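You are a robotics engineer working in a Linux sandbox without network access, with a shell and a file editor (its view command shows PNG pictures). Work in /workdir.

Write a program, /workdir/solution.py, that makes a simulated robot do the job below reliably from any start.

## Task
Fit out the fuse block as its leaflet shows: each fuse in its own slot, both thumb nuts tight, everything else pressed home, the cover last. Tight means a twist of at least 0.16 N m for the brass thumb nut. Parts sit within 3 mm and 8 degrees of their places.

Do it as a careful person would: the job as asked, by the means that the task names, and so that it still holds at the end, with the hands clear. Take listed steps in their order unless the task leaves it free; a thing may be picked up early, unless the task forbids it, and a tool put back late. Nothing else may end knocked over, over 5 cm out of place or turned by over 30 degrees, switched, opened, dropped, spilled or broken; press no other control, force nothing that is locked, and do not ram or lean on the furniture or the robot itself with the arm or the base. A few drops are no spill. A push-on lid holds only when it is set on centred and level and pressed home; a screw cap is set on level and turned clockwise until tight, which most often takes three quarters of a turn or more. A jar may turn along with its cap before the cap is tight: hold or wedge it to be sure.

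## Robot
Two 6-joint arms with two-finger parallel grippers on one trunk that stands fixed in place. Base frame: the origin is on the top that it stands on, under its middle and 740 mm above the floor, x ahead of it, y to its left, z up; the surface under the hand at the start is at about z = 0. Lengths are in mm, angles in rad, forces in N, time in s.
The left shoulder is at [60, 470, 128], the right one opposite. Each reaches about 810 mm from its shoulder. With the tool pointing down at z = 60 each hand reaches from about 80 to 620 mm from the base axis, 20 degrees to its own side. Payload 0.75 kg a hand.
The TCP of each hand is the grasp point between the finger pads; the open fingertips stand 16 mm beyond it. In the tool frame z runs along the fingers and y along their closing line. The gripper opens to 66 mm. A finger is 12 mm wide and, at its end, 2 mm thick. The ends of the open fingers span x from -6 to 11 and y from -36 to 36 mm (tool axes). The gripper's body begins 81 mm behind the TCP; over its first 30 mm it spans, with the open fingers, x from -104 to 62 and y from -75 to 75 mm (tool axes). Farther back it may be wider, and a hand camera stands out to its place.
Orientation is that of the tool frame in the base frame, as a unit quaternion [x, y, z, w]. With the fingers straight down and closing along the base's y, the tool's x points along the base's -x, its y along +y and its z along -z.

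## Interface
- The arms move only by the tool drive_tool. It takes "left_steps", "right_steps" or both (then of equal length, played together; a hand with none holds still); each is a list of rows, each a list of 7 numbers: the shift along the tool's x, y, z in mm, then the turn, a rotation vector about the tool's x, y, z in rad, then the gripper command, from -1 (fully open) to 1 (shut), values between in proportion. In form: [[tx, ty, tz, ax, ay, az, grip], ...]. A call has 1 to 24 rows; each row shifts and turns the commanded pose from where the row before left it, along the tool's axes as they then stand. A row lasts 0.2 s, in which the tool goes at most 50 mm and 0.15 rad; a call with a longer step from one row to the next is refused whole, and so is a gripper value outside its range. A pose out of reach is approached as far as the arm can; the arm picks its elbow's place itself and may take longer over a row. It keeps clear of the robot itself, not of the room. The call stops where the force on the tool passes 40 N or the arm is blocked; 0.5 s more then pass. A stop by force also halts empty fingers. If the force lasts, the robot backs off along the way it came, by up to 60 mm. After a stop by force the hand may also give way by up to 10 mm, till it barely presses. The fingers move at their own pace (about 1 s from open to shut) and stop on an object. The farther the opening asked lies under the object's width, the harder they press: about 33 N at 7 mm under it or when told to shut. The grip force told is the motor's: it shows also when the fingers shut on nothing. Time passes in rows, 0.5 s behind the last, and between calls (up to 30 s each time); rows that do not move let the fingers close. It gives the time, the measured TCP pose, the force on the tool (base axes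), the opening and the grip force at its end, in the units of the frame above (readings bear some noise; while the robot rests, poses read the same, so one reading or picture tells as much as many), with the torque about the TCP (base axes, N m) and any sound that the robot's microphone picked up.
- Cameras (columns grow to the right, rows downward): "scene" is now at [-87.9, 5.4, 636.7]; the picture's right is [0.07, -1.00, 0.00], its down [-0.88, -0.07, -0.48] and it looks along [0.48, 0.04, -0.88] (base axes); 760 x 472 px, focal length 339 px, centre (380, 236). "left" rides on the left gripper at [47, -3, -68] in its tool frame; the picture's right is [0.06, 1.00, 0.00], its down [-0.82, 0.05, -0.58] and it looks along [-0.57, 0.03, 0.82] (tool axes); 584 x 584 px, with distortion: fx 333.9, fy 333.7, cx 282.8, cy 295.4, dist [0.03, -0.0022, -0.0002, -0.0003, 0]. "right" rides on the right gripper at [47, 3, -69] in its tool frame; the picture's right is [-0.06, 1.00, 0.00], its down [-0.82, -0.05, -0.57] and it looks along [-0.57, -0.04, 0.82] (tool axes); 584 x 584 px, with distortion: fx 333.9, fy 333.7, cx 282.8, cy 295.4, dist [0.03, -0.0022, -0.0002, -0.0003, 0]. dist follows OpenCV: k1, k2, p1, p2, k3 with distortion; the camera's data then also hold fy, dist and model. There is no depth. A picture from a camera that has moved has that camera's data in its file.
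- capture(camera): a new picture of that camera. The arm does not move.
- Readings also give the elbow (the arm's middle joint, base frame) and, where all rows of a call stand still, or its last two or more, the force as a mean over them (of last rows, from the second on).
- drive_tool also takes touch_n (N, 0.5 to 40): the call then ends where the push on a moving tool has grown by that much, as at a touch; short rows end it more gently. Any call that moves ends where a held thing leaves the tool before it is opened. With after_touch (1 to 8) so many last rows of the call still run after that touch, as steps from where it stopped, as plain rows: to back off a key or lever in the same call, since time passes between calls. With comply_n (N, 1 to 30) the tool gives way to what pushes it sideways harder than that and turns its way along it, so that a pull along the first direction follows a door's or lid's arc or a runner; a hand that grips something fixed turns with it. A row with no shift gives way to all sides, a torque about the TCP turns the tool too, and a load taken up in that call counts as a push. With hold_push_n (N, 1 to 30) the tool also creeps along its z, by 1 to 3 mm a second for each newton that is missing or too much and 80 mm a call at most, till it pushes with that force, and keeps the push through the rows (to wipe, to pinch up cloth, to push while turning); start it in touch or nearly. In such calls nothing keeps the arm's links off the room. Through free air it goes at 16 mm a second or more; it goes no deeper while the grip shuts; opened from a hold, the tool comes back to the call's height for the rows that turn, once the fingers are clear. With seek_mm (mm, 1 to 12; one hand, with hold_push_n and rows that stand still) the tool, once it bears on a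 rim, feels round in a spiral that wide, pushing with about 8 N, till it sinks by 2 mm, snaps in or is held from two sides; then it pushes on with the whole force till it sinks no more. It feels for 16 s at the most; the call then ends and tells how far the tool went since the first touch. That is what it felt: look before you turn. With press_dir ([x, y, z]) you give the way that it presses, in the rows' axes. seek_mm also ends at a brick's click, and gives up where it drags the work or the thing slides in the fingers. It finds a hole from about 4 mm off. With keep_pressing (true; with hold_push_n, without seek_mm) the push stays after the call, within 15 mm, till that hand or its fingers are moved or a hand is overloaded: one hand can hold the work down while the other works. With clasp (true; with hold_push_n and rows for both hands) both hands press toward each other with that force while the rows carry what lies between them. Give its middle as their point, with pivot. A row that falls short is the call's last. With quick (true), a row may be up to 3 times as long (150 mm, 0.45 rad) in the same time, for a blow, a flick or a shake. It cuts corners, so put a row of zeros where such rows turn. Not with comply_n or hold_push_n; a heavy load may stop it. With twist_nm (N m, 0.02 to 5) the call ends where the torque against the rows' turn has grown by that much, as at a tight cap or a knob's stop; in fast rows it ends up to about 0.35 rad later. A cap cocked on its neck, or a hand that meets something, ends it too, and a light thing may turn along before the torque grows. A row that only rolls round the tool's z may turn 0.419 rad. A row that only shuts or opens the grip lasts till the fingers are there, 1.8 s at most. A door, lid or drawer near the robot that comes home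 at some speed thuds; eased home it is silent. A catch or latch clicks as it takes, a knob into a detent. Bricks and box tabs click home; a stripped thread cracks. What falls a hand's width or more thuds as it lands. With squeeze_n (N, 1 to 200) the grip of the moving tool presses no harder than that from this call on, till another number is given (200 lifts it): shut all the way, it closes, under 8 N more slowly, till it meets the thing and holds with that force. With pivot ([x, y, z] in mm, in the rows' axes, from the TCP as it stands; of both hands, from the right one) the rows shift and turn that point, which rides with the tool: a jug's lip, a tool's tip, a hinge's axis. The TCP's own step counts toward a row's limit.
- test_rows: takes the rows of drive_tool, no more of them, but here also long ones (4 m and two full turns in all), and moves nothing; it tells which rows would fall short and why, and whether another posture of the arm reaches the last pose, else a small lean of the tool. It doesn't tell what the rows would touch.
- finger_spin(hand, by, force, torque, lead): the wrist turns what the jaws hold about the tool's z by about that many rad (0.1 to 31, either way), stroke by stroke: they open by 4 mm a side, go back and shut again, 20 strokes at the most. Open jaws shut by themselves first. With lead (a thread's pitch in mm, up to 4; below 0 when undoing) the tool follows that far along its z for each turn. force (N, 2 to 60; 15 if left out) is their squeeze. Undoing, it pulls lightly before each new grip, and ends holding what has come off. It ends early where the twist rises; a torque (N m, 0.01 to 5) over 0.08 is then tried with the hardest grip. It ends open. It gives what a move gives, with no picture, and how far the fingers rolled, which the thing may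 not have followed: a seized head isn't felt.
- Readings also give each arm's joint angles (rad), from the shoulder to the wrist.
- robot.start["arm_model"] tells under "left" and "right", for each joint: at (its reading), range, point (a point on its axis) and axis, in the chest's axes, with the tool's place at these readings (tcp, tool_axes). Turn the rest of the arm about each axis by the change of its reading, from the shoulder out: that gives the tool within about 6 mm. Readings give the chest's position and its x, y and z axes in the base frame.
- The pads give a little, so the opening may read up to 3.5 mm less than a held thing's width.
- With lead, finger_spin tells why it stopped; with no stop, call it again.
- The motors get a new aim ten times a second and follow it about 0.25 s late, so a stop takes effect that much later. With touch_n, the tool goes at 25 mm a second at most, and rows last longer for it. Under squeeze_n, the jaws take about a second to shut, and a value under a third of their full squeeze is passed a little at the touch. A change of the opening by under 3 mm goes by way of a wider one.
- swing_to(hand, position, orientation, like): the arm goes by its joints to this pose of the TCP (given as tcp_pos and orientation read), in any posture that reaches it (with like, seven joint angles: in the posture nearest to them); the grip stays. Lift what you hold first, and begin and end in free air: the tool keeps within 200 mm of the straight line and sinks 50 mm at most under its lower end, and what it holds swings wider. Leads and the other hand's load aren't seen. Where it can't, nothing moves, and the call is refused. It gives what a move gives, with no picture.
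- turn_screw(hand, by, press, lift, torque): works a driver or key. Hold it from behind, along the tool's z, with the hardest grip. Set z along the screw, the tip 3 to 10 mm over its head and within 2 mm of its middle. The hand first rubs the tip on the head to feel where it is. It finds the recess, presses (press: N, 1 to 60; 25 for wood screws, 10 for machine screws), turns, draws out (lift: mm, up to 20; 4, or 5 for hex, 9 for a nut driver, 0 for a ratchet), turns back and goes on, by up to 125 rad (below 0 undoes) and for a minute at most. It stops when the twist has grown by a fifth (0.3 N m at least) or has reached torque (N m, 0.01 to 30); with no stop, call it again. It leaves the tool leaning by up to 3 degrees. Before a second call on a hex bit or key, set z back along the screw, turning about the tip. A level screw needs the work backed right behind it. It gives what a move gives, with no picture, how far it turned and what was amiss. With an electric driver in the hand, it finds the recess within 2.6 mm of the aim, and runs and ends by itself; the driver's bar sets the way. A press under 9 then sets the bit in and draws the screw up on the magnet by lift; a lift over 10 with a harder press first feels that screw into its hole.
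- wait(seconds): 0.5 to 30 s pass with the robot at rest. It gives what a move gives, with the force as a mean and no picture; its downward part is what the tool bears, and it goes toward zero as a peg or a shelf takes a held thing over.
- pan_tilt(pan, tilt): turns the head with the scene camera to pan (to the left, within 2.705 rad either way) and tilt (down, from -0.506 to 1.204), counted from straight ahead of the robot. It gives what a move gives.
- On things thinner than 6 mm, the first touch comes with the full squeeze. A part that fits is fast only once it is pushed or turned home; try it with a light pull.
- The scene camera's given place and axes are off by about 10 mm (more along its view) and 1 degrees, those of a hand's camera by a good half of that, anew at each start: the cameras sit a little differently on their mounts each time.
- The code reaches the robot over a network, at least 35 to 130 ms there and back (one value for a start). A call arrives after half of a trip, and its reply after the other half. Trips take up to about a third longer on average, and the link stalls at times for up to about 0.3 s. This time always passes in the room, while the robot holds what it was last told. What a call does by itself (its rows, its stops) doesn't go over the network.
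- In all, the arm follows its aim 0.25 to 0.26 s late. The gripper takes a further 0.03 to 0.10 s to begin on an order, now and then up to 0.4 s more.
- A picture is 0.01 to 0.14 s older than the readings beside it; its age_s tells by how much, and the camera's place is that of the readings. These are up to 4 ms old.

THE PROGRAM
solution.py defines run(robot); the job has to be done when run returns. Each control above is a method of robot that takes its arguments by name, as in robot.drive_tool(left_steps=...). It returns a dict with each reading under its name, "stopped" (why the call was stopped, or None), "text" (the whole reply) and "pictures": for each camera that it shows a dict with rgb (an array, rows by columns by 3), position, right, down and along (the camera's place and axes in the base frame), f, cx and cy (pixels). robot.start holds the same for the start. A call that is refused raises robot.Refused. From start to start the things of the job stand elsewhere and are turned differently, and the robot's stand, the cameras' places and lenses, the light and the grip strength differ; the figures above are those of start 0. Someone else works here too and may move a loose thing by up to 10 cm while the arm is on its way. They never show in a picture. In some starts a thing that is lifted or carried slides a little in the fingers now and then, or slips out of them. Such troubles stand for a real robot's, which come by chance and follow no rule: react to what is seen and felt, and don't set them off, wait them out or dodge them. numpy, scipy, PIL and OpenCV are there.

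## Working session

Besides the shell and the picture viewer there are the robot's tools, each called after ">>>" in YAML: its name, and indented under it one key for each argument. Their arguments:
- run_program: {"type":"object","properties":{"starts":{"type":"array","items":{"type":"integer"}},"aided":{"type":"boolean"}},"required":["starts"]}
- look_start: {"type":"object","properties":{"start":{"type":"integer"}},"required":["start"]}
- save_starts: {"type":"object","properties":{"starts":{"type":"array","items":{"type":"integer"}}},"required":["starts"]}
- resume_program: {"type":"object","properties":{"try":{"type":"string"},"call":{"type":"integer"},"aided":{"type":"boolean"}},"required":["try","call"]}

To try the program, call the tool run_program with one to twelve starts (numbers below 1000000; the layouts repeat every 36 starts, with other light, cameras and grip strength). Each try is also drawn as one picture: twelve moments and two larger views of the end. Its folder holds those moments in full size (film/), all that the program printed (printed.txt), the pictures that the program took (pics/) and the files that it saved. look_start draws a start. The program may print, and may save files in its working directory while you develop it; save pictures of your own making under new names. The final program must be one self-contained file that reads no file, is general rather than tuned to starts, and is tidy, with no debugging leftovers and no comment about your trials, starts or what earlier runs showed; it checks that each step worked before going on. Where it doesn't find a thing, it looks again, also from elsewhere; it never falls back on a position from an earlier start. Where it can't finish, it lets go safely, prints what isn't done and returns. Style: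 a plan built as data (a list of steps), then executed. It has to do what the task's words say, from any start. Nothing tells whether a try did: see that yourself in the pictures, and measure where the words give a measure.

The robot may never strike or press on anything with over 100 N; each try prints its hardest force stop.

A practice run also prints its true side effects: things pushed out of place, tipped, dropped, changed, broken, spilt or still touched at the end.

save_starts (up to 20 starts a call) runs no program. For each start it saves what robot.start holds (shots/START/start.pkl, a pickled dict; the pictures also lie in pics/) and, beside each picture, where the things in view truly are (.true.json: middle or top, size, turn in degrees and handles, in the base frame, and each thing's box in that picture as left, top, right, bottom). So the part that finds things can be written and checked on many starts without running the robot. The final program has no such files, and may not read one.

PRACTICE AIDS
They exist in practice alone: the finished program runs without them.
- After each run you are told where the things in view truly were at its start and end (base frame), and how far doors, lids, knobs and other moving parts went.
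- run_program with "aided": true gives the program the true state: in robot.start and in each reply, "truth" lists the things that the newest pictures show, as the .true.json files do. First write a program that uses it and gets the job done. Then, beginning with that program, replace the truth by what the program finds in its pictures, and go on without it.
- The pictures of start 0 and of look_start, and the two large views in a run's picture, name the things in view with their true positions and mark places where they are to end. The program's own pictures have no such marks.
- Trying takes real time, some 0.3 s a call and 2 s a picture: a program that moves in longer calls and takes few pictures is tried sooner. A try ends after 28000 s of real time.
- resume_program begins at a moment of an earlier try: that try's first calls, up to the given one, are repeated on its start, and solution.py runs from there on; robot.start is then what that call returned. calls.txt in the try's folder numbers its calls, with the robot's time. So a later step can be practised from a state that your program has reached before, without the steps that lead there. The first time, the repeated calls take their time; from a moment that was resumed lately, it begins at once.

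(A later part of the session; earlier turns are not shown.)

```bash
cd /workdir; cat src/p7_search.py src/p8_bench.py
```

```text
# ---------------------------------------------------------------- finding things in pictures

def patch_filter(length, width, yaw, pitch):
    """Weights that give a patch's mean less that of a band round it. A patch as long as wide is round."""
    half = int((np.hypot(length, width) / 2 + 12) / pitch) + 1
    x, y = np.mgrid[-half:half + 1, -half:half + 1] * pitch
    along, across = np.cos(yaw) * x + np.sin(yaw) * y, np.cos(yaw) * y - np.sin(yaw) * x
    outside = (np.hypot(x, y) - length / 2 if length == width
               else np.maximum(np.abs(along) - length / 2, np.abs(across) - width / 2))
    patch, band = outside <= 0, (outside > 4) & (outside <= 12)
    return np.float32(patch / patch.sum() - band / band.sum())


class Chart:
    """Several views laid over a stretch of the ground."""

    PITCH = 2

    def __init__(self, views, ground, low, high):
        grid = np.mgrid[low[0]:high[0]:self.PITCH, low[1]:high[1]:self.PITCH]
        self.points = np.dstack([*grid, ground(np.dstack(grid))]).astype(np.float32)
        self.views, lifted = views, self.points + [0, 0, 12]
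        self.open = [(norm(lifted - view.pose[:3, 3]) < 2.4 * view.pose[2, 3]) & ~ground.hides(lifted, view.pose[:3, 3])
                     for view in views]

    def peaks(self, paint, patch, allowed, count, yaws=None):
        """The places, best first, where the views agree on a patch of the paint: (score, pose on the ground)."""
        if yaws is None:
            yaws = np.arange(1 if patch[0] == patch[1] else 12) * PI / 12
        painted, seen = np.zeros(self.points.shape[:2]), 0.3
        for view, in_sight in zip(self.views, self.open):
            pixels = view.project(self.points + [0, 0, patch[2]])
            in_sight = in_sight & view.shows(pixels)
            painted, seen = painted + sample(view.paint(paint), pixels) * in_sight, seen + in_sight
        scores = np.array([cv2.filter2D(np.float32(painted / seen / 255), -1, patch_filter(*patch[:2], yaw, self.PITCH))
                           for yaw in yaws])
        best, found = scores.max(0) * allowed, []
        while len(found) < count and best.max() > 0.05:
            cell = np.unravel_index(np.argmax(best), best.shape)
            found.append((best[cell], shift(*self.points[cell]) @ turn(z=yaws[np.argmax(scores[:, cell[0], cell[1]])])))
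            best[norm(self.points[..., :2] - self.points[cell][:2]) < 0.6 * max(patch[:2]) + 10] = 0
        return found


def best_views(views, point):
    return sorted(views, key=lambda view: norm(view.pose[:3, 3] - point) + 1000 * ~view.shows(view.project(point), 25))[:3]


def unrest(kind, ground, poses):
    """How far each pose is from one in which the part would rest: afloat or sunk, overhanging, or aslant on level ground."""
    points = np.vstack([kind.middle, kind.shape[0].points[::3], kind.corners])
    placed = np.swapaxes(poses[:, :3, :3] @ points.T, 1, 2) + poses[:, None, :3, 3]
    heights, below = placed[..., 2], ground(placed)
    afloat = np.abs(np.min(heights - below, 1))
    overhang = heights.min(1) - below[:, 0]
    ups = np.abs(poses[:, 2, :3])
    slant = np.arccos(np.clip(np.maximum(ups[:, 2], norm(ups[:, :2]) if kind.turns == ROUND else ups[:, :2].max(1)), 0, 1))
    return 3 * np.maximum(afloat - 2.5, 0) + 6 * np.maximum(overhang - 2.5, 0) + 80 * slant * (np.ptp(below, axis=1) == 0)


def blades_show(views, flasher):
    spots = apply(flasher, lattice([-6, -6, 2], [6, 6, 8], 3))
    return max(sample(view.paint("brass"), view.project(spots)).mean() for view in views) > 40


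def settle_shape(kind, views, starts, spread, ground, screens, effort):
    """Fits a part that rests on the ground. The flasher's can mirrors all round it; tipped over, its blades must show."""
    pose, match = fit(kind.shape, views, starts, spread, screens=screens, doubt=partial(unrest, kind, ground), effort=effort)
    mirage = kind is FLASHER and pose[2, 2] < 0.98 and match < 0.6 and not blades_show(views, pose)
    return pose, match / 2 if mirage else match


def recognise(kind, views, point, ground, screens, lie=None):
    """The pose near the point in which a part of the kind fits best, and its match. It lies level if a lie is given."""
    random = np.random.default_rng(0)
    lies, count, tilt = (kind.lies[:1] + kind.lies, 600, 0.35) if lie is None else ([lie], 40, 0)
    starts = []
    for i in range(count):
        attitude = turn(*random.normal(size=2) * tilt * (i % 3 > 0)) @ turn(z=2 * PI * i / count) @ lies[i % len(lies)]
        spot = point + random.normal(size=3) * 2.5
        if kind is FLASHER and i % 2:   # the point may be that of its blades
            spot += apply(attitude, kind.middle - [0, 0, 6])
        starts.append(kind.laid(np.r_[spot[:2], ground(spot)], attitude))
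    spread, effort = ([2, 2, 2, 0.2, 0.2, 0.2], 4000) if lie is None else ([2.5, 2.5, 1, 0, 0, 0.1], 500)
    return settle_shape(kind, views, starts, spread, ground, screens, effort)


def likeliest_lie(kind, views, point, ground, screens):
    """The best of the fits in all ways that a part may lie. They are told apart by small things, such as a hole."""
    fits = [recognise(kind, views, point, ground, screens, lie) for lie in (None, *kind.lies)]
    for pose, _ in fits[:]:
        if abs(pose[2, 2]) < 0.5:   # on its side, it may be the other way round
            middle = shift(*apply(pose, kind.middle))
            other_way = middle @ turn(z=PI) @ inv(middle) @ pose
            fits.append(settle_shape(kind, views, other_way, [1.5, 1.5, 0.5, 0.03, 0.03, 0.1], ground, screens, 200))
    poses, matches = map(np.array, zip(*fits))
    borne, shown = likeness(views, kind.shape, poses, 0.3, screens)
    scores = borne - 0.45 * shown - unrest(kind, ground, poses)
    scores[0] -= 0.02 * shown[0]
    note("lies", kind.name, poses[:, 2, 2], scores / len(views), matches)  #DBG
    best = poses[np.argmax(scores)]
    return best, matches[poses[:, :3, 2] @ best[:3, 2] > 0.99].max()


def identify(kind, views, point, ground, screens, stray):
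    """The pose of a part of the kind near the point, or None if there is none."""
    pose, match = recognise(kind, views, point, ground, screens, kind.lies[0])
    note("level", kind.name, pose[:3, 3], match)  #DBG
    if kind in FUSES and match < 0.6:
        other, other_match = recognise(kind, views, point, ground, screens)
        note("free", other[:3, 3], other[2, :3], other_match)  #DBG
        if other_match > match + (0.1 if match > 0.45 else 0.05):
            pose, match = other, max(match, other_match - 0.1)
    elif kind not in (*FUSES, COVER) and (stray or match < kind.sure + 0.12):
        pose, match = likeliest_lie(kind, views, point, ground, screens)
    if match < kind.sure:
        return None
    if kind.turns == ROUND:
        pose = pose @ turn(z=np.arctan2(-pose[2, 0], pose[2, 1]))   # its x level, for the fingers to close along
    corners = apply(pose, kind.corners)
    return shift(z=np.clip(np.max(ground(corners) - corners[:, 2]), -3, 3) * (np.ptp(ground(corners)) == 0)) @ pose
# ---------------------------------------------------------------- what is known of the table, and how to learn more

# Poses of the left hand, mirrored for the right: x, y, z, then yaw, pitch and roll in degrees.
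PARKED = (330, 420, 280, 0, 0, 0)
OVER_BLOCK = ((30, 0, 190, 0, 10, 0), (10, 10, 150, -80, 0, 0), (0, -10, 140, 80, 10, 0), (0, 30, 130, 0, 15, -20),
              (0, 30, 130, -90, -30, 0))
OVER_TABLE = ((200, 60, 280, 0, 30, 0), (400, 140, 280, 45, 30, 0), (380, 380, 280, 20, 25, 0),
              (410, 380, 280, -90, 30, 0), (130, 440, 250, -90, 25, 0))
ROUND_ROBOT = ((170, 170, 230, 180, 20, 0), (270, 300, 230, 150, 25, 0), (300, 520, 250, 100, 10, 0))
TABLE = np.array([[-110, -690], [700, 690]])


def mirrored(arm, x, y, z, yaw, pitch, roll):
    side = np.sign(arm.chain.shoulder[1])
    return shift(x, side * y, z) @ turn(z=side * yaw * DEG) @ turn(y=pitch * DEG) @ turn(x=side * roll * DEG) @ DOWN


@dataclass(eq=False)
class Hint:
    """A patch of colour that may be a part."""
    kind: Kind
    score: float
    point: np.ndarray


class Bench:
    """The arms, the things on the table, and the looks that find them."""

    def __init__(self, robot, kinds):
        self.arms = [Arm(robot, side) for side in ("left", "right")]
        self.calibration = Calibration(self.arms)
        self.fixed = robot_things()
        self.loose = list(kinds)   # the parts that are yet to be fitted
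        self.cover = None          # its pose while it stands on the table
        self.hints = []
        self.strays = set()        # the kinds that may have come to lie on the block

    @property
    def block(self):
        return self.calibration.block

    @property
    def screens(self):
        return [box(108, 190, 8 - BLOCK_TOP, 0, at=self.block)]

    def nearest_first(self, point):
        return sorted(self.arms, key=lambda arm: apart(arm.chain.shoulder, point))

    def room(self, hints=True):
        things = self.fixed + (COVER.things(self.cover) if self.cover is not None else [])
        for hint in self.hints:
            if hints and hint.score > 0.5 and hint.kind is not COVER and hint.point[2] < 1:
                things.append(column(0.75 * hint.kind.patch[0], hint.kind.patch[2] + 2, shift(*hint.point[:2])))
        return Room(things)

    def forget(self, kind, pose):
        """Takes a part that is about to be picked up out of the obstacles."""
        self.hints = [hint for hint in self.hints if apart(hint.point, apply(pose, kind.middle)) > 0.5 * kind.radius + 14]
        if kind is COVER:
            self.cover = None

    def travel(self, arm, q, load=np.zeros((0, 3)), rest=1, alone=True):
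        """Takes the arm, with the points of its load, to the posture; the other arm makes way first."""
        for other in self.arms:
            if alone and other is not arm:
                self.park(other)
        if q is None:
            raise Setback(f"the {arm.side} arm does not reach there")
        arm.follow(self.room().route(arm, q, np.vstack([hand_points(arm.opening), load])), rest)

    def park(self, arm):
        if arm.miss(mirrored(arm, *PARKED)) > 30:
            self.travel(arm, arm.solve(mirrored(arm, *PARKED)), rest=0, alone=False)

    def look_from(self, arm, q):
        arm.grip = -1.0
        self.travel(arm, q, rest=2)
        return arm.look()

    def calibrate(self):
        """Finds the block, and from it and the fingers where each hand and its camera truly are."""
        for arm in self.arms:
            arm.swing(arm.solve(mirrored(arm, *PARKED)))
        for arm in self.arms:
            views, sighted = [], 0
            for guess in ((250, 0), (250, 120), (250, -120), (330, 0), (180, 0)):
                for spot in OVER_BLOCK:
                    middle = guess if self.block is None else self.block[:2, 3]
                    views.append(self.look_from(arm, arm.nearest(shift(*middle) @ mirrored(arm, *spot))))
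                    sighted += self.calibration.add_block(views[-1], search=True)
                    if self.block is None:
                        break
                if sighted >= 4:
                    break
            fingers = self.calibration.add_fingers(views)
            note("calibrated", arm.side, sighted, len(views), fingers)  #DBG
            if sighted < 3:
                raise Setback(f"the {arm.side} camera does not find the block")
            self.calibration.update()
        self.fixed += block_things(self.block)
        note("block", self.block[:3, 3], heading(self.block) / DEG)  #DBG

    def survey(self, spots):
        return [self.look_from(arm, arm.nearest(mirrored(arm, *spot))) for arm in self.arms[::-1] for spot in spots]

    def take_stock(self):
        """Finds the leaflet, the fuse rest and the cover, and notes where the other parts seem to lie."""
        views = self.survey(OVER_TABLE)
        for arm in self.arms:
            arm.table_colour = np.float32(np.median([view.table_colour() for view in views if view.arm is arm], 0))
        chart = Chart(views, Relief(self.fixed), *TABLE)
        x, y = chart.points[..., 0], chart.points[..., 1]
        beyond = (x > self.block[0, 3] + 90) & (x < 600) & (np.abs(y) < 400)
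        for _, foot in chart.peaks("paper", (12, LEAFLET_WIDTH, 6), beyond, 1, np.arange(-6, 7, 1.5) * DEG):
            self.fixed += leaflet_things(foot @ shift(-10))
            note("leaflet", foot[:3, 3])  #DBG
        for _, rest in chart.peaks("wood", REST_SIZE, np.abs(y) < 500, 1, [0]):
            self.fixed.append(cuboid(*REST_SIZE, shift(*rest[:2, 3])))
            note("rest", rest[:3, 3])  #DBG
        self.take_hints(views)
        fits = [recognise(COVER, views, hint.point, Relief(self.fixed), self.screens, UPRIGHT)
                for hint in self.hints if hint.kind is COVER]
        note("covers", [(pose[:2, 3].round(), round(match, 2)) for pose, match in fits])  #DBG
        if fits:
            self.cover = max(fits, key=lambda found: found[1])[0]
            self.hints = [hint for hint in self.hints if apart(hint.point, self.cover[:3, 3]) > 50]
            self.hints.append(Hint(COVER, 1, self.cover[:3, 3]))

    def take_hints(self, views, stretch=TABLE, close=False):
        """Adds the patches that the views show in that stretch to the hints, in place of those that they repeat."""
        ground = Relief(self.fixed)
        chart = Chart(views, ground, *np.clip(stretch, *TABLE))
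        x, y, heights = np.moveaxis(chart.points, -1, 0)
        in_reach = np.min([apart(chart.points, arm.chain.shoulder) for arm in self.arms], 0) < 690
        on_table = in_reach & (heights < 18)
        off_labels = np.abs(apply(inv(self.block), chart.points)[..., 0] - LABEL_X) > 8
        laid_out = on_table & (x > -40) & (np.abs(y) < 580) & (Relief(robot_things(), 12)(chart.points) == 0)
        anywhere = on_table & (np.abs(y - self.block[1, 3]) < 630) | (heights == BLOCK_TOP) & off_labels
        for kind in dict.fromkeys(self.loose):
            stray = kind in self.strays
            found = [(score, pose[:3, 3], score > 0.25)
                     for score, pose in chart.peaks(kind.paint, kind.patch, anywhere if stray else laid_out, 9)]
            if close and kind in FUSES:
                found += [(0.75 * score, pose[:3, 3], False)
                          for score, pose in chart.peaks(kind.paint, STANDING_FUSE, on_table & (heights > 0), 2)]
            for _, paint, patch in [tipped for tipped in TIPPED_PATCHES if stray and tipped[0] is kind]:
                found += [(score, pose[:3, 3], True) for score, pose in chart.peaks(paint, patch, anywhere, 3)]
            for score, point, telling in found:
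                if telling and "grey" in kind.paint:   # shadows have this colour too, but not the shape
                    score = 0.3 * score + max(recognise(kind, best_views(views, point), point, ground, self.screens, lie)[1]
                                              for lie in kind.lies[:None if stray else 1])
                same = [hint for hint in self.hints if hint.kind is kind and apart(hint.point, point) < 20]
                if score > max([0.1] + [0.7 * hint.score for hint in same]):
                    self.hints = [hint for hint in self.hints if hint not in same] + [Hint(kind, score, point)]

    def look_at(self, point, heights=(85, 130), aside=0):
        """Two views of the point from different sides, which also renew the hints round it.

        They are as steep as may be, or at about 45 degrees if the hand is to stand aside by some way.
        """
        arm = self.nearest_first(point)[0]
        room, hand = self.room(), hand_points(FULL_OPENING)
        outward = (point - arm.chain.shoulder) * [1, 1, 0]
        bearing = np.arctan2(outward[1], outward[0])
        options = []
        for spin, lean, back, height in product((0, -50, 50, -100, 100), (0, 20, -15, -30), (0, 45, 90, -40), heights):
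            yaw = bearing + spin * DEG
            stand = point - back * outward / norm(outward) + [-aside * np.cos(yaw), -aside * np.sin(yaw), height]
            pose = pointing(stand, yaw, lean * DEG, bearing)
            q, camera = arm.solve(pose), pose @ arm.mount
            ray, local = point - camera[:3, 3], apply(inv(camera), point)
            across, down = local[:2] / local[2]
            if q is None or abs(across) > 0.25 + max(0, -down - 0.25) or abs(down) > 0.6:
                continue
            slope = -ray[2] / norm(ray)
            cost = norm(ray) + (800 * abs(slope - 0.7) if aside else 150 * (1 - slope)) + 0.1 * abs(spin) + 0.3 * abs(lean)
            if room.margin(pose, hand) >= 10 and pose[0, 3] > -30:
                options.append((cost + 3 / arm.leeway(q) + 200 * room.ground.hides(point, camera[:3, 3]), spin, q))
        views = []
        while options and len(views) < 2:
            _, spin, q = min(options, key=lambda option: option[0])
            options = [option for option in options if abs(option[1] - spin) > 60]
            with suppress(Setback):
                views.append(self.look_from(arm, q))
        if views:
            self.hints = [hint for hint in self.hints if apart(hint.point, point) > 45]
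            self.take_hints(views, point[:2] + [[-140], [140]], close=True)
        return views

    def look_at_seat(self, kind, seat):
        """The pose of a part that stands in or over the seat, or None."""
        views = self.look_at(apply(seat, kind.middle))
        starts = [shift(z=height) @ seat for height in np.linspace(-6, kind.entry, 12)]
        pose, match = fit(kind.shape, views, starts, [1, 1, 2, 0.05, 0.05, 0.03], screens=self.screens)
        note("at seat", (inv(seat) @ pose)[:3, 3], match)  #DBG
        return pose if match > kind.sure and apart(pose[:3, 3], seat[:3, 3]) < 3 else None

    def examine(self, kind, views, point):
        """The pose of a part of the kind near the point, or None. One that may lie oddly is looked at from the side too."""
        ground = Relief(self.fixed)
        stray = kind in self.strays
        pose = identify(kind, views, point, ground, self.screens, stray)
        if pose is not None and (stray or abs(pose[2, 2] - kind.lies[0][2, 2]) > 0.1):
            middle = apply(pose, kind.middle)
            views = views + self.look_at(middle, heights=(62, 85), aside=75)
            pose = identify(kind, views, np.r_[middle[:2], point[2]], ground, self.screens, True)
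        return pose

    def find(self, kind):
        """The pose of a loose part of the kind: looks at the hints, and looks for more where they fail."""
        visited = []

        def rounds():
            """For each round, the least score of a hint that is looked at, and how many are at most."""
            yield 0.4, 3
            for point in visited[:1]:
                self.look_at(point, heights=(190, 230))
            yield 0.4, 2
            for x, y in product((-65, 65), (-110, 0, 110)):
                self.look_at(apply(self.block, [x, y, 10 - BLOCK_TOP]))
            yield 0.2, 6
            self.take_hints(self.survey(OVER_TABLE))
            yield 0.3, 5
            self.take_hints(self.survey(ROUND_ROBOT))
            visited.clear()
            yield 0.1, 10

        for least, count in rounds():
            for _ in range(count):
                hints = [hint for hint in self.hints if hint.kind is kind and hint.score > least
                         and all(apart(hint.point, point) > 20 for point in visited)]
                if not hints:
                    break
                point = max(hints, key=lambda hint: hint.score).point
                visited.append(point)
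                note("look at", kind.name, point, max(hint.score for hint in hints))  #DBG
                views = self.look_at(point + [0, 0, kind.patch[2] / 2])
                near = [hint for hint in self.hints if hint.kind is kind and apart(hint.point, point) < 40]
                if views and near:
                    point = max(near, key=lambda hint: hint.score).point
                    visited.append(point)
                    pose = self.examine(kind, views, point)
                    if pose is not None:
                        return pose
        raise Lost(f"no {kind.name} is to be seen")

    def block_in(self, view):
        """The block's pose as this view puts it, which makes up for what the calibration leaves in its posture."""
        sighting = sight_block(view, self.block, 0.3)
        if sighting is None:
            note("block not sighted")  #DBG
            return self.block
        step = gap(self.block, view.pose @ inv(sighting[0]))
        note("block here", step[:3], step[3:] / DEG)  #DBG
        return nudge(self.block, step * [1, 1, 0, 0, 0, 1]) if norm(step[:3]) < 4 else self.block

    def way_out(self, point):
        """The level direction that leads away from the things round the point."""
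        ring = np.array([[np.cos(angle), np.sin(angle), 0] for angle in np.arange(24) * PI / 12])
        relief = self.room().widened[2]
        way = -sum(np.minimum(relief(point + radius * ring), 50) for radius in (15, 30, 45, 60, 100)) @ ring
        way += 0.1 * (self.block[:3, 3] - point) * [1, 1, 0]
        return way / norm(way)

    def free_spots(self):
        """Points on the table with room round them: some that both arms reach, some close to either."""
        grid = np.mgrid[60:500:5, -480:480:5].transpose(1, 2, 0) + [0, self.block[1, 3]]
        free = 5 * cv2.distanceTransform(np.uint8(self.room().widened[1](grid) == 0), cv2.DIST_L2, 5)
        spans = np.array([apart(grid, arm.chain.shoulder[:2]) for arm in self.arms])
        spots = []
        for excess, enough in [(spans.max(0) - 560, 60)] * 3 + [(np.abs(span - 380) - 80, 130) for span in spans]:
            score = np.minimum(free, enough) - 0.5 * np.maximum(excess, 0) - 0.02 * apart(grid, self.block[:2, 3])
            for spot, _ in spots:
                score[apart(grid, spot[:2]) < 70] = -np.inf
            cell = np.unravel_index(np.argmax(score), score.shape)
            spots.append((np.r_[grid[cell], 0], free[cell]))
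        return spots
```

```bash
cd /workdir; ls runs | tail -12; ls runs/035_start189; grep -h stroke runs/035_start189/printed.txt | cut -c1-170 | head -90
```

```text
034_start9
034_start90
035_start181
035_start184
035_start186
035_start189
035_start190
035_start191
035_start194
035_start197
035_start201
035_start211
calls.txt
cases.pkl
film
film.png
log.pkl
out.txt
pics
printed.txt
raw
solution.py
states.pkl
```

```bash
cd /workdir; wc -l runs/035_start189/{out,printed}.txt; grep -h -E "stroke|SETBACK" runs/035_start189/out.txt | cut -c1-150 | head -100
```

```text
  444 runs/035_start189/out.txt
    3 runs/035_start189/printed.txt
  447 total
  98  223.2 stroke 20 84.363 [ 0.57 -0.34 -0.01] 22.6 0.09 False 
 102  229.6 stroke 20 83.838 [ 0.48 -0.76  1.1 ] 22.0 0.06 False 
 106  236.1 stroke 20 83.949 [ 0.55 -1.63  2.21] 22.2 0.12 False 
 110  242.5 stroke 20 82.331 [ 0.36 -0.88  3.32] 22.4 -0.05 True 
 117  257.4 stroke 200 33.905 [ 1.07 -0.39  0.59] 22.2 -0.02 False 
 124  269.0 stroke 20 84.157 [ 0.54 -0.3   1.6 ] 22.3 0.06 False 
 128  274.9 stroke 20 84.513 [ 0.56 -0.45  2.38] 22.5 0.06 False 
 132  281.0 stroke 20 84.1 [ 0.46 -0.95  3.09] 22.3 0.09 False 
 136  287.1 stroke 20 83.973 [ 0.53 -0.52  3.38] 22.1 0.05 False 
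 140  293.4 stroke 20 83.014 [ 0.79 -0.12  3.7 ] 22.3 0.01 True 
 147  308.0 stroke 200 34.071 [ 0.21 -1.03  0.69] 21.9 0.04 False 
 153  319.9 stroke 20 84.587 [ 0.5  -0.53  1.08] 22.2 0.04 False 
 157  325.8 stroke 20 84.139 [ 0.46 -1.43  3.2 ] 22.2 0.1 False 
 163  336.0 stroke 20 83.964 [ 0.36 -0.8   1.63] 22.5 0.04 False 
 169  345.3 stroke 20 84.588 [ 0.61 -0.53  1.5 ] 22.4 0.01 False 
 173  351.7 stroke 20 84.438 [ 0.38 -1.29  3.29] 22.4 0.01 True 
 180  367.1 stroke 200 33.984 [ 0.65 -0.45 -0.12] 22.3 0.05 False 
 186  378.5 stroke 20 83.973 [ 0.48 -0.41  1.73] 22.3 0.01 False 
 192  388.5 stroke 20 84.018 [ 0.59 -0.52  1.2 ] 22.5 0.04 False 
 196  394.6 stroke 20 83.949 [ 0.6  -0.96  3.  ] 22.7 0.12 False 
 202  404.6 stroke 20 84.004 [ 0.19 -1.28  1.09] 22.6 0.09 False 
 208  414.6 stroke 20 84.166 [ 0.46 -0.31  0.91] 22.0 0.05 False 
 212  419.9 stroke 20 84.093 [ 0.52 -1.02  2.78] 22.4 0.11 False 
 218  429.5 stroke 20 84.214 [ 0.6  -0.67  0.95] 22.5 0.01 False 
 222  436.2 stroke 20 80.934 [ 0.37 -1.01  3.3 ] 23.0 -0.05 True 
 229  451.2 stroke 200 34.102 [ 0.25 -0.82 -0.15] 22.2 0.07 False 
 235  461.9 stroke 20 84.021 [ 0.4  -0.11  0.08] 22.3 0.01 False 
 239  468.4 stroke 20 81.023 [ 0.27 -1.36  2.93] 22.2 -0.05 True 
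 246  486.8 stroke 200 33.75 [-0.23 -0.94  1.5 ] 22.1 0.21 False 
 252  496.9 stroke 20 24.919 [-2.32 -1.46  1.54] 22.4 -0.15 True 
 260  510.4 stroke 200 7.22 [0.65 0.17 0.82] 22.0 -0.02 True 
 264  516.6 stroke 200 8.374 [ 1.1 -0.2  0.8] 22.2 -0.06 True 
 299  579.2 stroke 20 89.392 [ 0.72 -1.02 -0.97] 22.4 0.07 False 
 303  585.3 stroke 20 89.052 [0.84 0.68 1.93] 22.5 0.06 False 
 309  594.5 stroke 20 89.308 [ 0.79 -0.39  0.36] 22.7 0.03 False 
 313  600.0 stroke 20 89.092 [0.83 0.38 2.64] 22.5 0.04 False 
 321  611.6 stroke 20 89.292 [ 0.7  -0.32  0.83] 22.5 0.06 False 
 327  621.5 stroke 20 89.191 [ 0.6  -0.3   0.97] 22.8 0.04 False 
 331  627.0 stroke 20 89.32 [0.72 0.55 2.68] 22.5 0.1 False 
 337  636.4 stroke 20 89.654 [ 0.96 -0.23  1.18] 22.6 0.02 False 
 346  650.5 stroke 20 89.066 [ 0.76 -0.31  0.49] 22.6 0.07 False 
 352  659.8 stroke 20 89.46 [ 0.88 -0.03  1.36] 22.6 0.06 False 
 358  668.4 stroke 20 89.37 [ 0.73 -0.74  0.05] 22.7 0.04 False 
 362  674.5 stroke 20 88.938 [0.74 0.52 2.62] 22.4 0.06 False 
 368  684.6 stroke 20 89.287 [0.57 2.2  2.9 ] 22.1 0.06 False 
 374  694.1 stroke 20 89.246 [ 0.67 -0.09  1.57] 22.1 0.0 False 
 380  703.3 stroke 20 89.258 [0.88 0.07 1.01] 22.4 0.03 False 
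 384  709.5 stroke 20 88.965 [0.86 0.33 2.18] 22.2 0.04 False 
 390  718.5 stroke 20 89.416 [ 0.68 -0.53  0.77] 22.3 0.05 False 
 394  725.0 stroke 20 89.424 [0.65 0.32 2.64] 22.2 0.04 False 
 400  734.3 stroke 20 89.352 [ 0.75 -0.45  0.36] 22.1 0.03 False 
 406  743.1 stroke 20 89.515 [ 0.72 -0.03  1.04] 22.4 0.07 False 
 412  752.4 stroke 20 89.702 [0.79 0.3  1.33] 22.2 0.06 False 
 418  762.0 stroke 20 89.199 [0.81 0.02 1.97] 22.1 0.05 False 
 425  772.4 stroke 20 89.502 [0.78 0.16 0.69] 22.2 0.05 False 
 431  781.6 stroke 20 89.433 [0.77 0.03 1.42] 22.2 0.04 False 
 437  789.9 stroke 20 32.086 [1.34 0.19 1.36] 21.9 -0.11 True 
 444  804.9 stroke 200 12.121 [ 0.66 -0.42  0.66] 22.0 -0.1 True 
 448  813.0 stroke 200 13.547 [ 0.62 -0.55  0.55] 22.1 -0.07 True 
 452  821.0 stroke 200 13.965 [ 0.42 -0.53  0.46] 22.0 -0.09 True 
 456  828.8 stroke 200 14.298 [ 0.26 -0.7   0.46] 22.4 -0.09 True 
 460  836.7 stroke 200 16.03 [ 0.21 -0.83  0.48] 22.1 -0.05 True 
 464  844.4 stroke 200 16.544 [ 0.08 -0.68  0.38] 21.9 -0.07 True 
 468  852.5 stroke 200 16.734 [ 0.21 -0.72  0.39] 22.1 -0.08 True 
 472  860.9 stroke 200 17.647 [ 0.12 -0.79  0.41] 21.9 -0.04 True 
 476  868.8 stroke 200 17.287 [ 0.1  -0.77  0.1 ] 22.0 -0.09 True 
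 480  877.0 stroke 200 17.501 [-0.08 -0.83  0.2 ] 22.0 -0.04 True 
 484  885.3 stroke 200 18.745 [ 0.11 -0.77  0.21] 22.5 -0.05 True 
 488  893.8 stroke 200 19.322 [-0.45 -0.98  0.41] 22.2 -0.08 True 
 492  902.8 stroke 200 19.712 [-0.43 -0.96  0.21] 22.1 -0.06 True 
 496  911.7 stroke 200 20.914 [-0.41 -0.98  0.14] 22.1 -0.08 True 
 500  919.8 stroke 200 20.782 [-0.37 -1.15  0.32] 22.0 -0.06 True 
 504  928.6 stroke 200 21.42 [-0.77 -1.21  0.32] 22.2 -0.09 True 
 508  937.8 stroke 200 21.672 [-0.82 -1.33  0.24] 22.0 -0.03 True 
 512  946.5 stroke 200 21.533 [-1.09 -1.54  0.33] 22.0 -0.08 True 
 516  956.1 stroke 200 22.637 [-1.27 -1.62  0.13] 22.3 -0.05 True 
 520  965.1 stroke 200 23.237 [-1.5  -1.58  0.13] 22.3 -0.07 True 
 528  980.6 stroke 200 25.31 [ 0.87 -0.43  1.66] 22.3 -0.08 True 
 532  990.0 stroke 200 23.422 [ 0.57 -0.54  1.55] 22.0 -0.09 True 
 536  999.1 stroke 200 24.303 [ 0.8  -0.48  1.48] 22.3 -0.07 True 
 540 1008.3 stroke 200 24.778 [ 0.6  -0.75  1.49] 22.1 -0.03 True 
 544 1017.6 stroke 200 25.172 [ 0.87 -0.56  1.7 ] 22.0 -0.09 True 
 548 1027.2 stroke 200 25.482 [ 0.65 -0.84  1.51] 21.7 0.0 True 
 550 1029.1 SETBACK the nut does not come tight
 563 1052.8 stroke 20 23.429 [-0.12 -0.48  0.02] 22.5 -0.07 True 
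 570 1071.2 stroke 200 33.482 [ 0.46 -1.26  0.89] 22.4 0.24 False 
 576 1082.1 stroke 20 22.786 [3.17 0.72 1.41] 22.1 -0.12 True 
 583 1100.0 stroke 200 33.888 [ 0.08 -1.42  1.2 ] 22.3 0.17 False 
 591 1113.3 stroke 20 24.899 [ 0.52 -0.39  0.64] 22.7 -0.06 True 
 598 1130.6 stroke 200 30.437 [2.74 0.19 1.01] 22.3 -0.01 True 
 606 1146.1 stroke 200 33.564 [2.69 0.29 1.48] 22.1 0.28 False 
 613 1158.0 stroke 20 24.965 [2.98 0.7  1.06] 22.1 -0.13 True 
 621 1178.2 stroke 200 33.206 [-0.21 -1.53  1.67] 22.1 0.25 False 
 629 1191.8 stroke 20 27.123 [3.32 0.78 2.5 ] 22.3 -0.11 True 
 638 1211.8 stroke 200 31.364 [-0.76 -1.91  0.93] 22.0 -0.07 True 
 642 1216.0 stroke 200 1.17 [-0.39 -0.21  0.62] 22.2 -0.06 True 
 814 1573.3 SETBACK the green fuse has given way in the fingers
```

```bash
cd /workdir; cat dev/harness.py; cat dev/sub.py; cat dev/rep.py | head -80
```

```text
# ---- development harness
import os, pickle, time, traceback, json, resource
np.set_printoptions(precision=2, suppress=True, linewidth=250)
_S = dict(n=0, clock=0.0, out=None, t0=time.time(), resume=None, limit=3200)
_KINDS = {k.name: k for k in [STRIP, NUT, BOOT, RELAY, FLASHER, COVER, *FUSES]}

def note(*a):
    if _S['out']: print(f"{_S['n']:4d} {_S['clock']:6.1f}", *[round(float(x), 3) if isinstance(x, float) else x for x in a], file=_S['out'], flush=True)

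def note_truth(hold, view):
    mid = apply(view.hand @ hold.held, (hold.kind.corners.min(0) + hold.kind.corners.max(0)) / 2)
    ts = [t for t in _S.get('truth') or [] if norm(np.array(t['centre']) - mid) < 25]
    for t in ts[:1]: note('   truth', t['name'], np.array(t['centre']) - mid, t['tilt'], t['yaw'])

def checkpoint(fitter, remaining):
    b = fitter.bench
    note('=====', remaining[0], 'cpu', round(time.process_time()), 'real', round(time.time() - _S['t0']), 'MB', resource.getrusage(0).ru_maxrss // 1024)
    st = dict(n=_S['n'], clock=_S['clock'], left=len(remaining), block=b.block, fixed=b.fixed, cover=b.cover, loose=[k.name for k in b.loose],
              strays=[k.name for k in b.strays], hints=[(h.kind.name, h.score, h.point) for h in b.hints],
              arms=[{k: v for k, v in a.__dict__.items() if k not in ('robot', 'chain', 'reply')} for a in b.arms])
    if _S.get('save', True):
        with open('states.pkl', 'ab') as f: pickle.dump(st, f)

def _read(path):
    out = []
    with open(path, 'rb') as f:
        while True:
            try: out.append(pickle.load(f))
            except Exception: return out

def restore(b, st):
    b.calibration.block, b.fixed, b.cover = st['block'], list(st['fixed']), st['cover']
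    b.loose = [_KINDS[n] for n in st['loose']]; b.strays = {_KINDS[n] for n in st['strays']}
    b.hints = [Hint(_KINDS[n], s, p) for n, s, p in st['hints']]
    for a, d in zip(b.arms, st['arms']): a.__dict__.update(d)

class Log:
    def __init__(self, robot, start):
        self.robot, self.start, self.Refused = robot, start, robot.Refused
        self.f = open('log.pkl', 'wb'); self.dump('start', {}, start)
    def dump(self, name, kw, r):
        q = dict(r)
        q['pictures'] = {c: {k: (v if k != 'rgb' else None) for k, v in p.items()} for c, p in r.get('pictures', {}).items()}
        for c, p in r.get('pictures', {}).items():
            if p['rgb'] is not None:
                os.makedirs('raw', exist_ok=True); cv2.imwrite(f"raw/{_S['n']:04d}_{c}.png", p['rgb'][..., ::-1])
        pickle.dump((_S['n'], name, kw, q), self.f); self.f.flush()
    def __getattr__(self, name):
        def call(**kw):
            _S['n'] += 1
            if _S['clock'] > _S['limit']: raise TimeoutError('sim clock limit')
            try: r = getattr(self.robot, name)(**kw)
            except self.Refused as e:
                note('REFUSED', name, str(e)[:150]); self.dump(name, kw, dict(refused=str(e))); raise
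            _S['clock'] = r.get('clock', _S['clock']); self.dump(name, kw, r); _S['truth'] = r.get('truth')
            if r.get('stopped') and 'torque' not in r['stopped'] and 'sank' not in r['stopped']: note('STOP', r['stopped'][:130])
            if r.get('heard') and r['heard'] != 'snap': note('HEARD', r['heard'])
            return r
        return call

def start_from(st):
    global PLAN
    calibrate, take_stock = Bench.calibrate, Bench.take_stock
    Bench.calibrate = lambda self: restore(self, st); Bench.take_stock = lambda self: None
    PLAN = PLAN[len(PLAN) - st['left']:]
    _S['n'], _S['clock'] = st['n'], st['clock']

_run = run
def run(robot):
    _S['out'] = open('out.txt', 'w'); start = robot.start
    if start['clock'] > 5:
        d = open('/workdir/resume.txt').read().strip()
        st = min(_read(d + '/states.pkl'), key=lambda s: abs(s['clock'] - start['clock']))
        start = {**_read(d + '/log.pkl')[0][3], **{k: v for k, v in start.items() if k != 'pictures'}}
        start_from(st)
    only = (lambda d: d.get(os.getcwd().split('start')[-1], d.get('*')))(json.load(open('/workdir/only.json'))) if os.path.exists('/workdir/only.json') else None
    job = _run
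    if only and only[0] == 'drop':
        job = partial(drop_test, names=only[1:]); _S['limit'] = 900
    elif only:
        global PLAN, identify
        _S['limit'] = 500 + 200 * sum(any(s.kind.name.startswith(o) for o in only) for s in PLAN); real_identify = identify
        def identify(kind, views, point, ground, screens, stray):
            if kind in FUSES and any(('boot' in t['name'] or 'nut' in t['name']) and apart(np.array(t['centre']), point) < 14 for t in _S.get('truth') or []): return None
            return real_identify(kind, views, point, ground, screens, stray)
        everything = [s.kind for s in PLAN]; init = Bench.__init__
        Bench.__init__ = lambda self, robot, kinds: init(self, robot, everything)
        PLAN = [s for s in PLAN if any(s.kind.name.startswith(o) for o in only)]
    try: job(Log(robot, start))
    except TimeoutError: note('TIMEOUT'); print('TIMEOUT')
    except Exception:
        note('CRASH', traceback.format_exc()); raise
    note('END', 'cpu', round(time.process_time()), 'real', round(time.time() - _S['t0']))

# ---- cases for offline tuning, and the drop test
_look, _identify = Arm.look, identify
def _tagged(self):
    v = _look(self); v.n = _S['n']; return v
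Arm.look = _tagged
_TRUE = {'cover': 'clear cover', 'thumb nut': 'brass thumb nut', 'stud boot': 'red stud boot', 'relay': 'black relay', 'flasher': 'silver flasher can'}
def _true(kind, point, r=30):
    return min([t for t in _S.get('truth') or [] if t['name'] == _TRUE.get(kind.name, kind.name) and apart(np.array(t['centre']), point) < r],
               key=lambda t: apart(np.array(t['centre']), point), default=None)
def identify(kind, views, point, ground, screens, stray):
    pose = _identify(kind, views, point, ground, screens, stray)
    if _S['out']:
        t = _true(kind, point)
        with open('cases.pkl', 'ab') as f: pickle.dump(([v.n for v in views], kind.name, point, t), f)
        note('  ident', len(views), None if pose is None else round(np.degrees(np.arccos(np.clip(pose[2, 2], -1, 1)))), 'true', t and (t['centre'], t['tilt']))
    return pose

def drop_test(robot, names):
    bench = Bench(robot, [s.kind for s in PLAN]); fitter = Fitter(bench); rnd = np.random.default_rng(int(os.getcwd().split('start')[-1]))
    bench.calibrate(); bench.take_stock()
    for name in names:
        step = next(s for s in PLAN if s.kind.name.startswith(name)); kind, seat = step.kind, bench.block @ step.seat
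        checkpoint(fitter, [step]); dropped = False
        for _ in range(6):
            try:
                fitter.fetch(kind, bench.find(kind), seat); hold = fitter.hold; arm = hold.arm
                spot = arm.pose()[:3, 3] * [1, 1, 0]; spot += rnd.uniform(0, 0.5) * (bench.block[:3, 3] - spot) * [1, 1, 0] * (not dropped)
                fitter.carry(shift(*spot + [0, 0, 110] - arm.pose()[:3, 3]) @ arm.pose(), rest=2); arm.look()
                t = _true(kind, apply(arm.pose() @ hold.held, kind.middle))
                note('HELD', kind.name, 'after drop' if dropped else 'first', 'believed', round(np.degrees(np.arccos((arm.pose() @ hold.held)[2, 2]))), 'true', t and t['tilt'])
                if dropped:
                    fitter.recover(kind); bench.strays.discard(kind); break
                for _ in range(50):
                    tool = nudge(arm.pose(), np.r_[0, 0, rnd.uniform(-15, 40), rnd.normal(size=3) * 0.3])
                    if arm.solve(tool) is not None: break
                fitter.carry(tool); arm.set_opening(66); arm.drive([], rest=3); dropped = True; arm.grip = 1
                raise Setback('dropped on purpose')
            except Setback as e:
                note('SETBACK', e); fitter.recover(kind)
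                if isinstance(e, Lost): break
        else: note('GAVE UP', kind.name)
def sub(f,a,b):
    f='/workdir/src/'+f; s=open(f).read(); assert s.count(a)==1,(f,s.count(a),a); open(f,'w').write(s.replace(a,b))
def between(f,a,b,new):
    f='/workdir/src/'+f; s=open(f).read(); i=s.index(a); j=s.index(b,i) if b else len(s); open(f,'w').write(s[:i]+new+s[j:])
"""offline access to a run: states, arms, views"""
import sys, glob, importlib, pickle, lib, fb
from fb import *
from off import crop, show, tile, plane
class R_: pass
class Run:
    def __init__(s,name):
        s.d=name if name.startswith('/') else sorted(glob.glob(f'/workdir/runs/*{name}'))[-1]
        s.log={n:(nm,kw,r) for n,nm,kw,r in lib.read_log(s.d)}; s.states=fb._read(s.d+'/states.pkl')
        r=R_(); r.start=s.log[min(s.log)][2]; r.Refused=Exception
        s.bench=Bench(r,[]); s.at(0)
    def at(s,n):
        st=[x for x in s.states if x['n']<=n] or s.states[:1]
        fb.restore(s.bench,st[-1])
        k=max([m for m in s.log if m<=n and 'left_tcp_pos' in s.log[m][2]],default=min(s.log))
        for a in s.bench.arms: a.read(s.log[k][2])
        return s.bench
    def view(s,n):
        b=s.at(n); (c,p),=s.log[n][2]['pictures'].items(); p=dict(p); p['rgb']=cv2.imread(f'{s.d}/raw/{n:04d}_{c}.png')[...,::-1].copy()
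        a=b.arms[c=='right']; return View(p,a,a.q)
    def pics(s,a=1,b=10**9): return [n for n in s.log if s.log[n][0]=='capture' and a<=n<=b]
    def truth(s,n,name=''): return [t for t in s.log[n][2].get('truth',[]) if name in t['name']]
def full(v,z=1,gam=.7): return cv2.resize(np.uint8((v.rgb[::-1,::-1]/255.)**gam*255),None,fx=z,fy=z,interpolation=cv2.INTER_AREA)
```

```bash
cd /workdir; cat dev/t4.py; cat dev/layouts.py; for s in 181 184 186 189 190 191 194 197 201 211; do echo == $s; awk '/===== cover/{f=1} f' runs/035_start$s/out.txt | grep -E "plan|pick|put|insert|SETBACK" | cut -c1-190; done
```

```text
import os; os.environ['OMP_NUM_THREADS']=os.environ['OPENBLAS_NUM_THREADS']='1'
from e3 import *
calls=[0]
def admits(self,poses,opening):
    calls[0]+=1
    return self.from_foot(poses[-1],opening)>122
fb.Arm.admits=admits
b,parts=bench_for(12)
def chain(kd,p):
    seat=b.block@next(s.seat for s in PLAN if s.kind is kd); s=''; t0=time.time(); calls[0]=0
    for _ in range(4):
        b.forget(kd,p); pl=plan_pick(b,b.room(),kd,p,seat,[])
        if not pl: s+='FAIL'; break
        h,r,stage=pl; s+=desc(h,r)+f'w{h.width}o{r.opening:.0f}r{h.arm.from_foot(r.tool,r.opening):.0f}'
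        if stage is None: s+='>'+desc(h,best_reach(h,seat,b.room(),seating=True))[1:]; break
        s+=' B ' if stage[2,3]>30 else ' T '; p=stage
    return s+f'  {time.time()-t0:.1f}s {calls[0]} calls'
for yaw in (0,45,100,200,290):
    print(yaw,chain(FUSES[5],FUSES[5].laid(np.array([89,356,0.]),turn(z=yaw*DEG)@ON_SIDE)))

import json, numpy as np
def things(k):
    th={}
    for c in ('scene','left','right'):
        for t in json.load(open(f'/workdir/shots/{k%36}/pics/000_{c}.true.json'))['things']:
            th[(t['name'],tuple(t['centre']))]=t
    return list(th.values())
== 181
 988 1870.2 plan cover 14 0.259
 988 1870.2 pick right [ 397.77 -302.47   91.  ] z [ 0. -0. -1.] x [-0.99  0.17 -0.  ] 66.0 0.124 [0.44 0.16 1.84 0.02 1.14 0.58]
1000 1890.5 insert right [-0. -0. -1.] 0.135 [ 1.06  0.45  1.19  0.02  1.48 -2.11]
== 184
 981 1807.1 plan cover 14 1.445
 981 1807.1 pick right [ 515.04 -210.69   91.56] z [ 0.11  0.24 -0.97] x [-0.4  -0.88 -0.26] 27 0.699 [ 0.45  0.49  1.35  0.18  1.14 -0.73]
 992 1823.0 SETBACK the fingers stand 0.0 mm apart on the cover
1002 1838.3 plan cover 14 1.515
1002 1838.3 pick right [ 511.44 -208.92   89.9 ] z [ 0.23 -0.11 -0.97] x [ 0.87 -0.41  0.26] 66.0 0.707 [ 0.6   0.53  1.29 -0.25  1.24 -1.99]
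1015 1860.9 insert right [ 0.26  0.   -0.97] 0.808 [ 1.24  0.72  0.74 -0.25  1.61 -1.9 ]
1028 1893.9 insert right [ 0.26  0.   -0.97] 0.808 [ 1.23  0.76  0.71 -0.24  1.62 -1.91]
== 186
1075 1918.4 plan cover 14 1.44
1075 1918.4 pick right [ 516.49 -290.9    91.56] z [-0.04  0.26 -0.97] x [ 0.13 -0.96 -0.26] 27 0.701 [ 0.3   0.5   1.35  0.23  1.21 -1.56]
1087 1936.7 insert right [ 0.    0.26 -0.97] 0.74 [ 1.14  0.63  0.93  0.07  1.27 -0.49]
== 189
1138 2311.1 plan cover 14 0.339
1138 2311.1 pick right [ 549.07 -236.85   91.  ] z [-0. -0. -1.] x [ 0.44  0.9  -0.  ] 66.0 0.201 [ 0.45  0.72  0.93 -0.04  1.52  2.44]
1150 2337.6 insert right [-0. -0. -1.] 0.138 [ 1.07  0.49  1.18 -0.04  1.52 -2.11]
== 190
1012 1888.6 plan cover 14 0.252
1012 1888.6 pick right [ 421.5  -312.79   91.  ] z [ 0.  0. -1.] x [-0.99 -0.17 -0.  ] 66.0 0.116 [0.39 0.2  1.78 0.03 1.19 0.2 ]
1023 1907.7 insert right [-0. -0. -1.] 0.136 [ 1.04  0.46  1.18  0.03  1.53 -2.11]
== 191
 934 1837.0 plan cover 14 0.225
 934 1837.0 pick right [ 504.73 -447.41   91.  ] z [-0.  0. -1.] x [ 0.23 -0.97 -0.  ] 66.0 0.116 [ 0.02  0.36  1.54  0.05  1.22 -1.81]
 946 1856.3 insert right [-0. -0. -1.] 0.107 [ 1.11  0.2   1.59  0.05  1.33 -2.07]
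== 194
1045 2018.1 plan cover 14 1.508
1045 2018.1 pick right [ 384.08 -330.03   89.9 ] z [ 0.07 -0.25 -0.97] x [ 0.25 -0.93  0.26] 66.0 0.698 [ 0.57  0.13  1.91 -0.31  1.23 -1.16]
1057 2037.8 insert right [ 0.26  0.   -0.97] 0.81 [ 1.25  0.84  0.57 -0.28  1.68 -1.95]
1069 2053.8 insert right [ 0.26  0.   -0.97] 0.81 [ 1.24  0.84  0.58 -0.28  1.67 -1.95]
1082 2092.5 SETBACK the cover has popped out again
1087 2104.8 plan cover 28 0.342
1087 2104.8 pick left [306.79  51.73 106.69] z [-0.01  0.01 -1.  ] x [-0.01  1.    0.01] 27 0.207 [ 1.06  0.5   1.27 -0.05  1.43 -0.51]
1097 2116.8 insert left [ 0. -0. -1.] 0.136 [ 1.06  0.48  1.19 -0.05  1.52 -0.51]
== 197
 899 1690.2 plan cover 14 0.294
 899 1690.2 pick right [ 351.96 -371.63   91.  ] z [ 0.  0. -1.] x [-0.9  -0.44 -0.  ] 27 0.183 [ 0.32 -0.05  2.1  -0.02  1.08 -0.07]
 909 1705.6 insert right [ 0.  0. -1.] 0.111 [ 1.13  0.23  1.53 -0.02  1.37 -0.37]
== 201
1199 2273.0 plan cover 14 1.474
1199 2273.0 pick right [ 449.54 -180.45   91.56] z [ 0.05  0.25 -0.97] x [-0.17 -0.95 -0.26] 27 0.681 [ 0.57  0.38  1.53  0.21  1.02 -0.95]
1212 2294.2 insert right [ 0.    0.26 -0.97] 0.79 [ 1.24  0.78  0.63  0.08  1.43 -0.35]
== 211
 975 1887.5 plan cover 14 0.281
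 975 1887.5 pick right [ 533.35 -342.68   91.  ] z [-0. -0. -1.] x [ 0.34  0.94 -0.  ] 27 0.142 [0.25 0.52 1.29 0.02 1.35 2.14]
 987 1907.7 insert right [-0.  0. -1.] 0.139 [ 1.06  0.5   1.16  0.02  1.51 -0.54]
```

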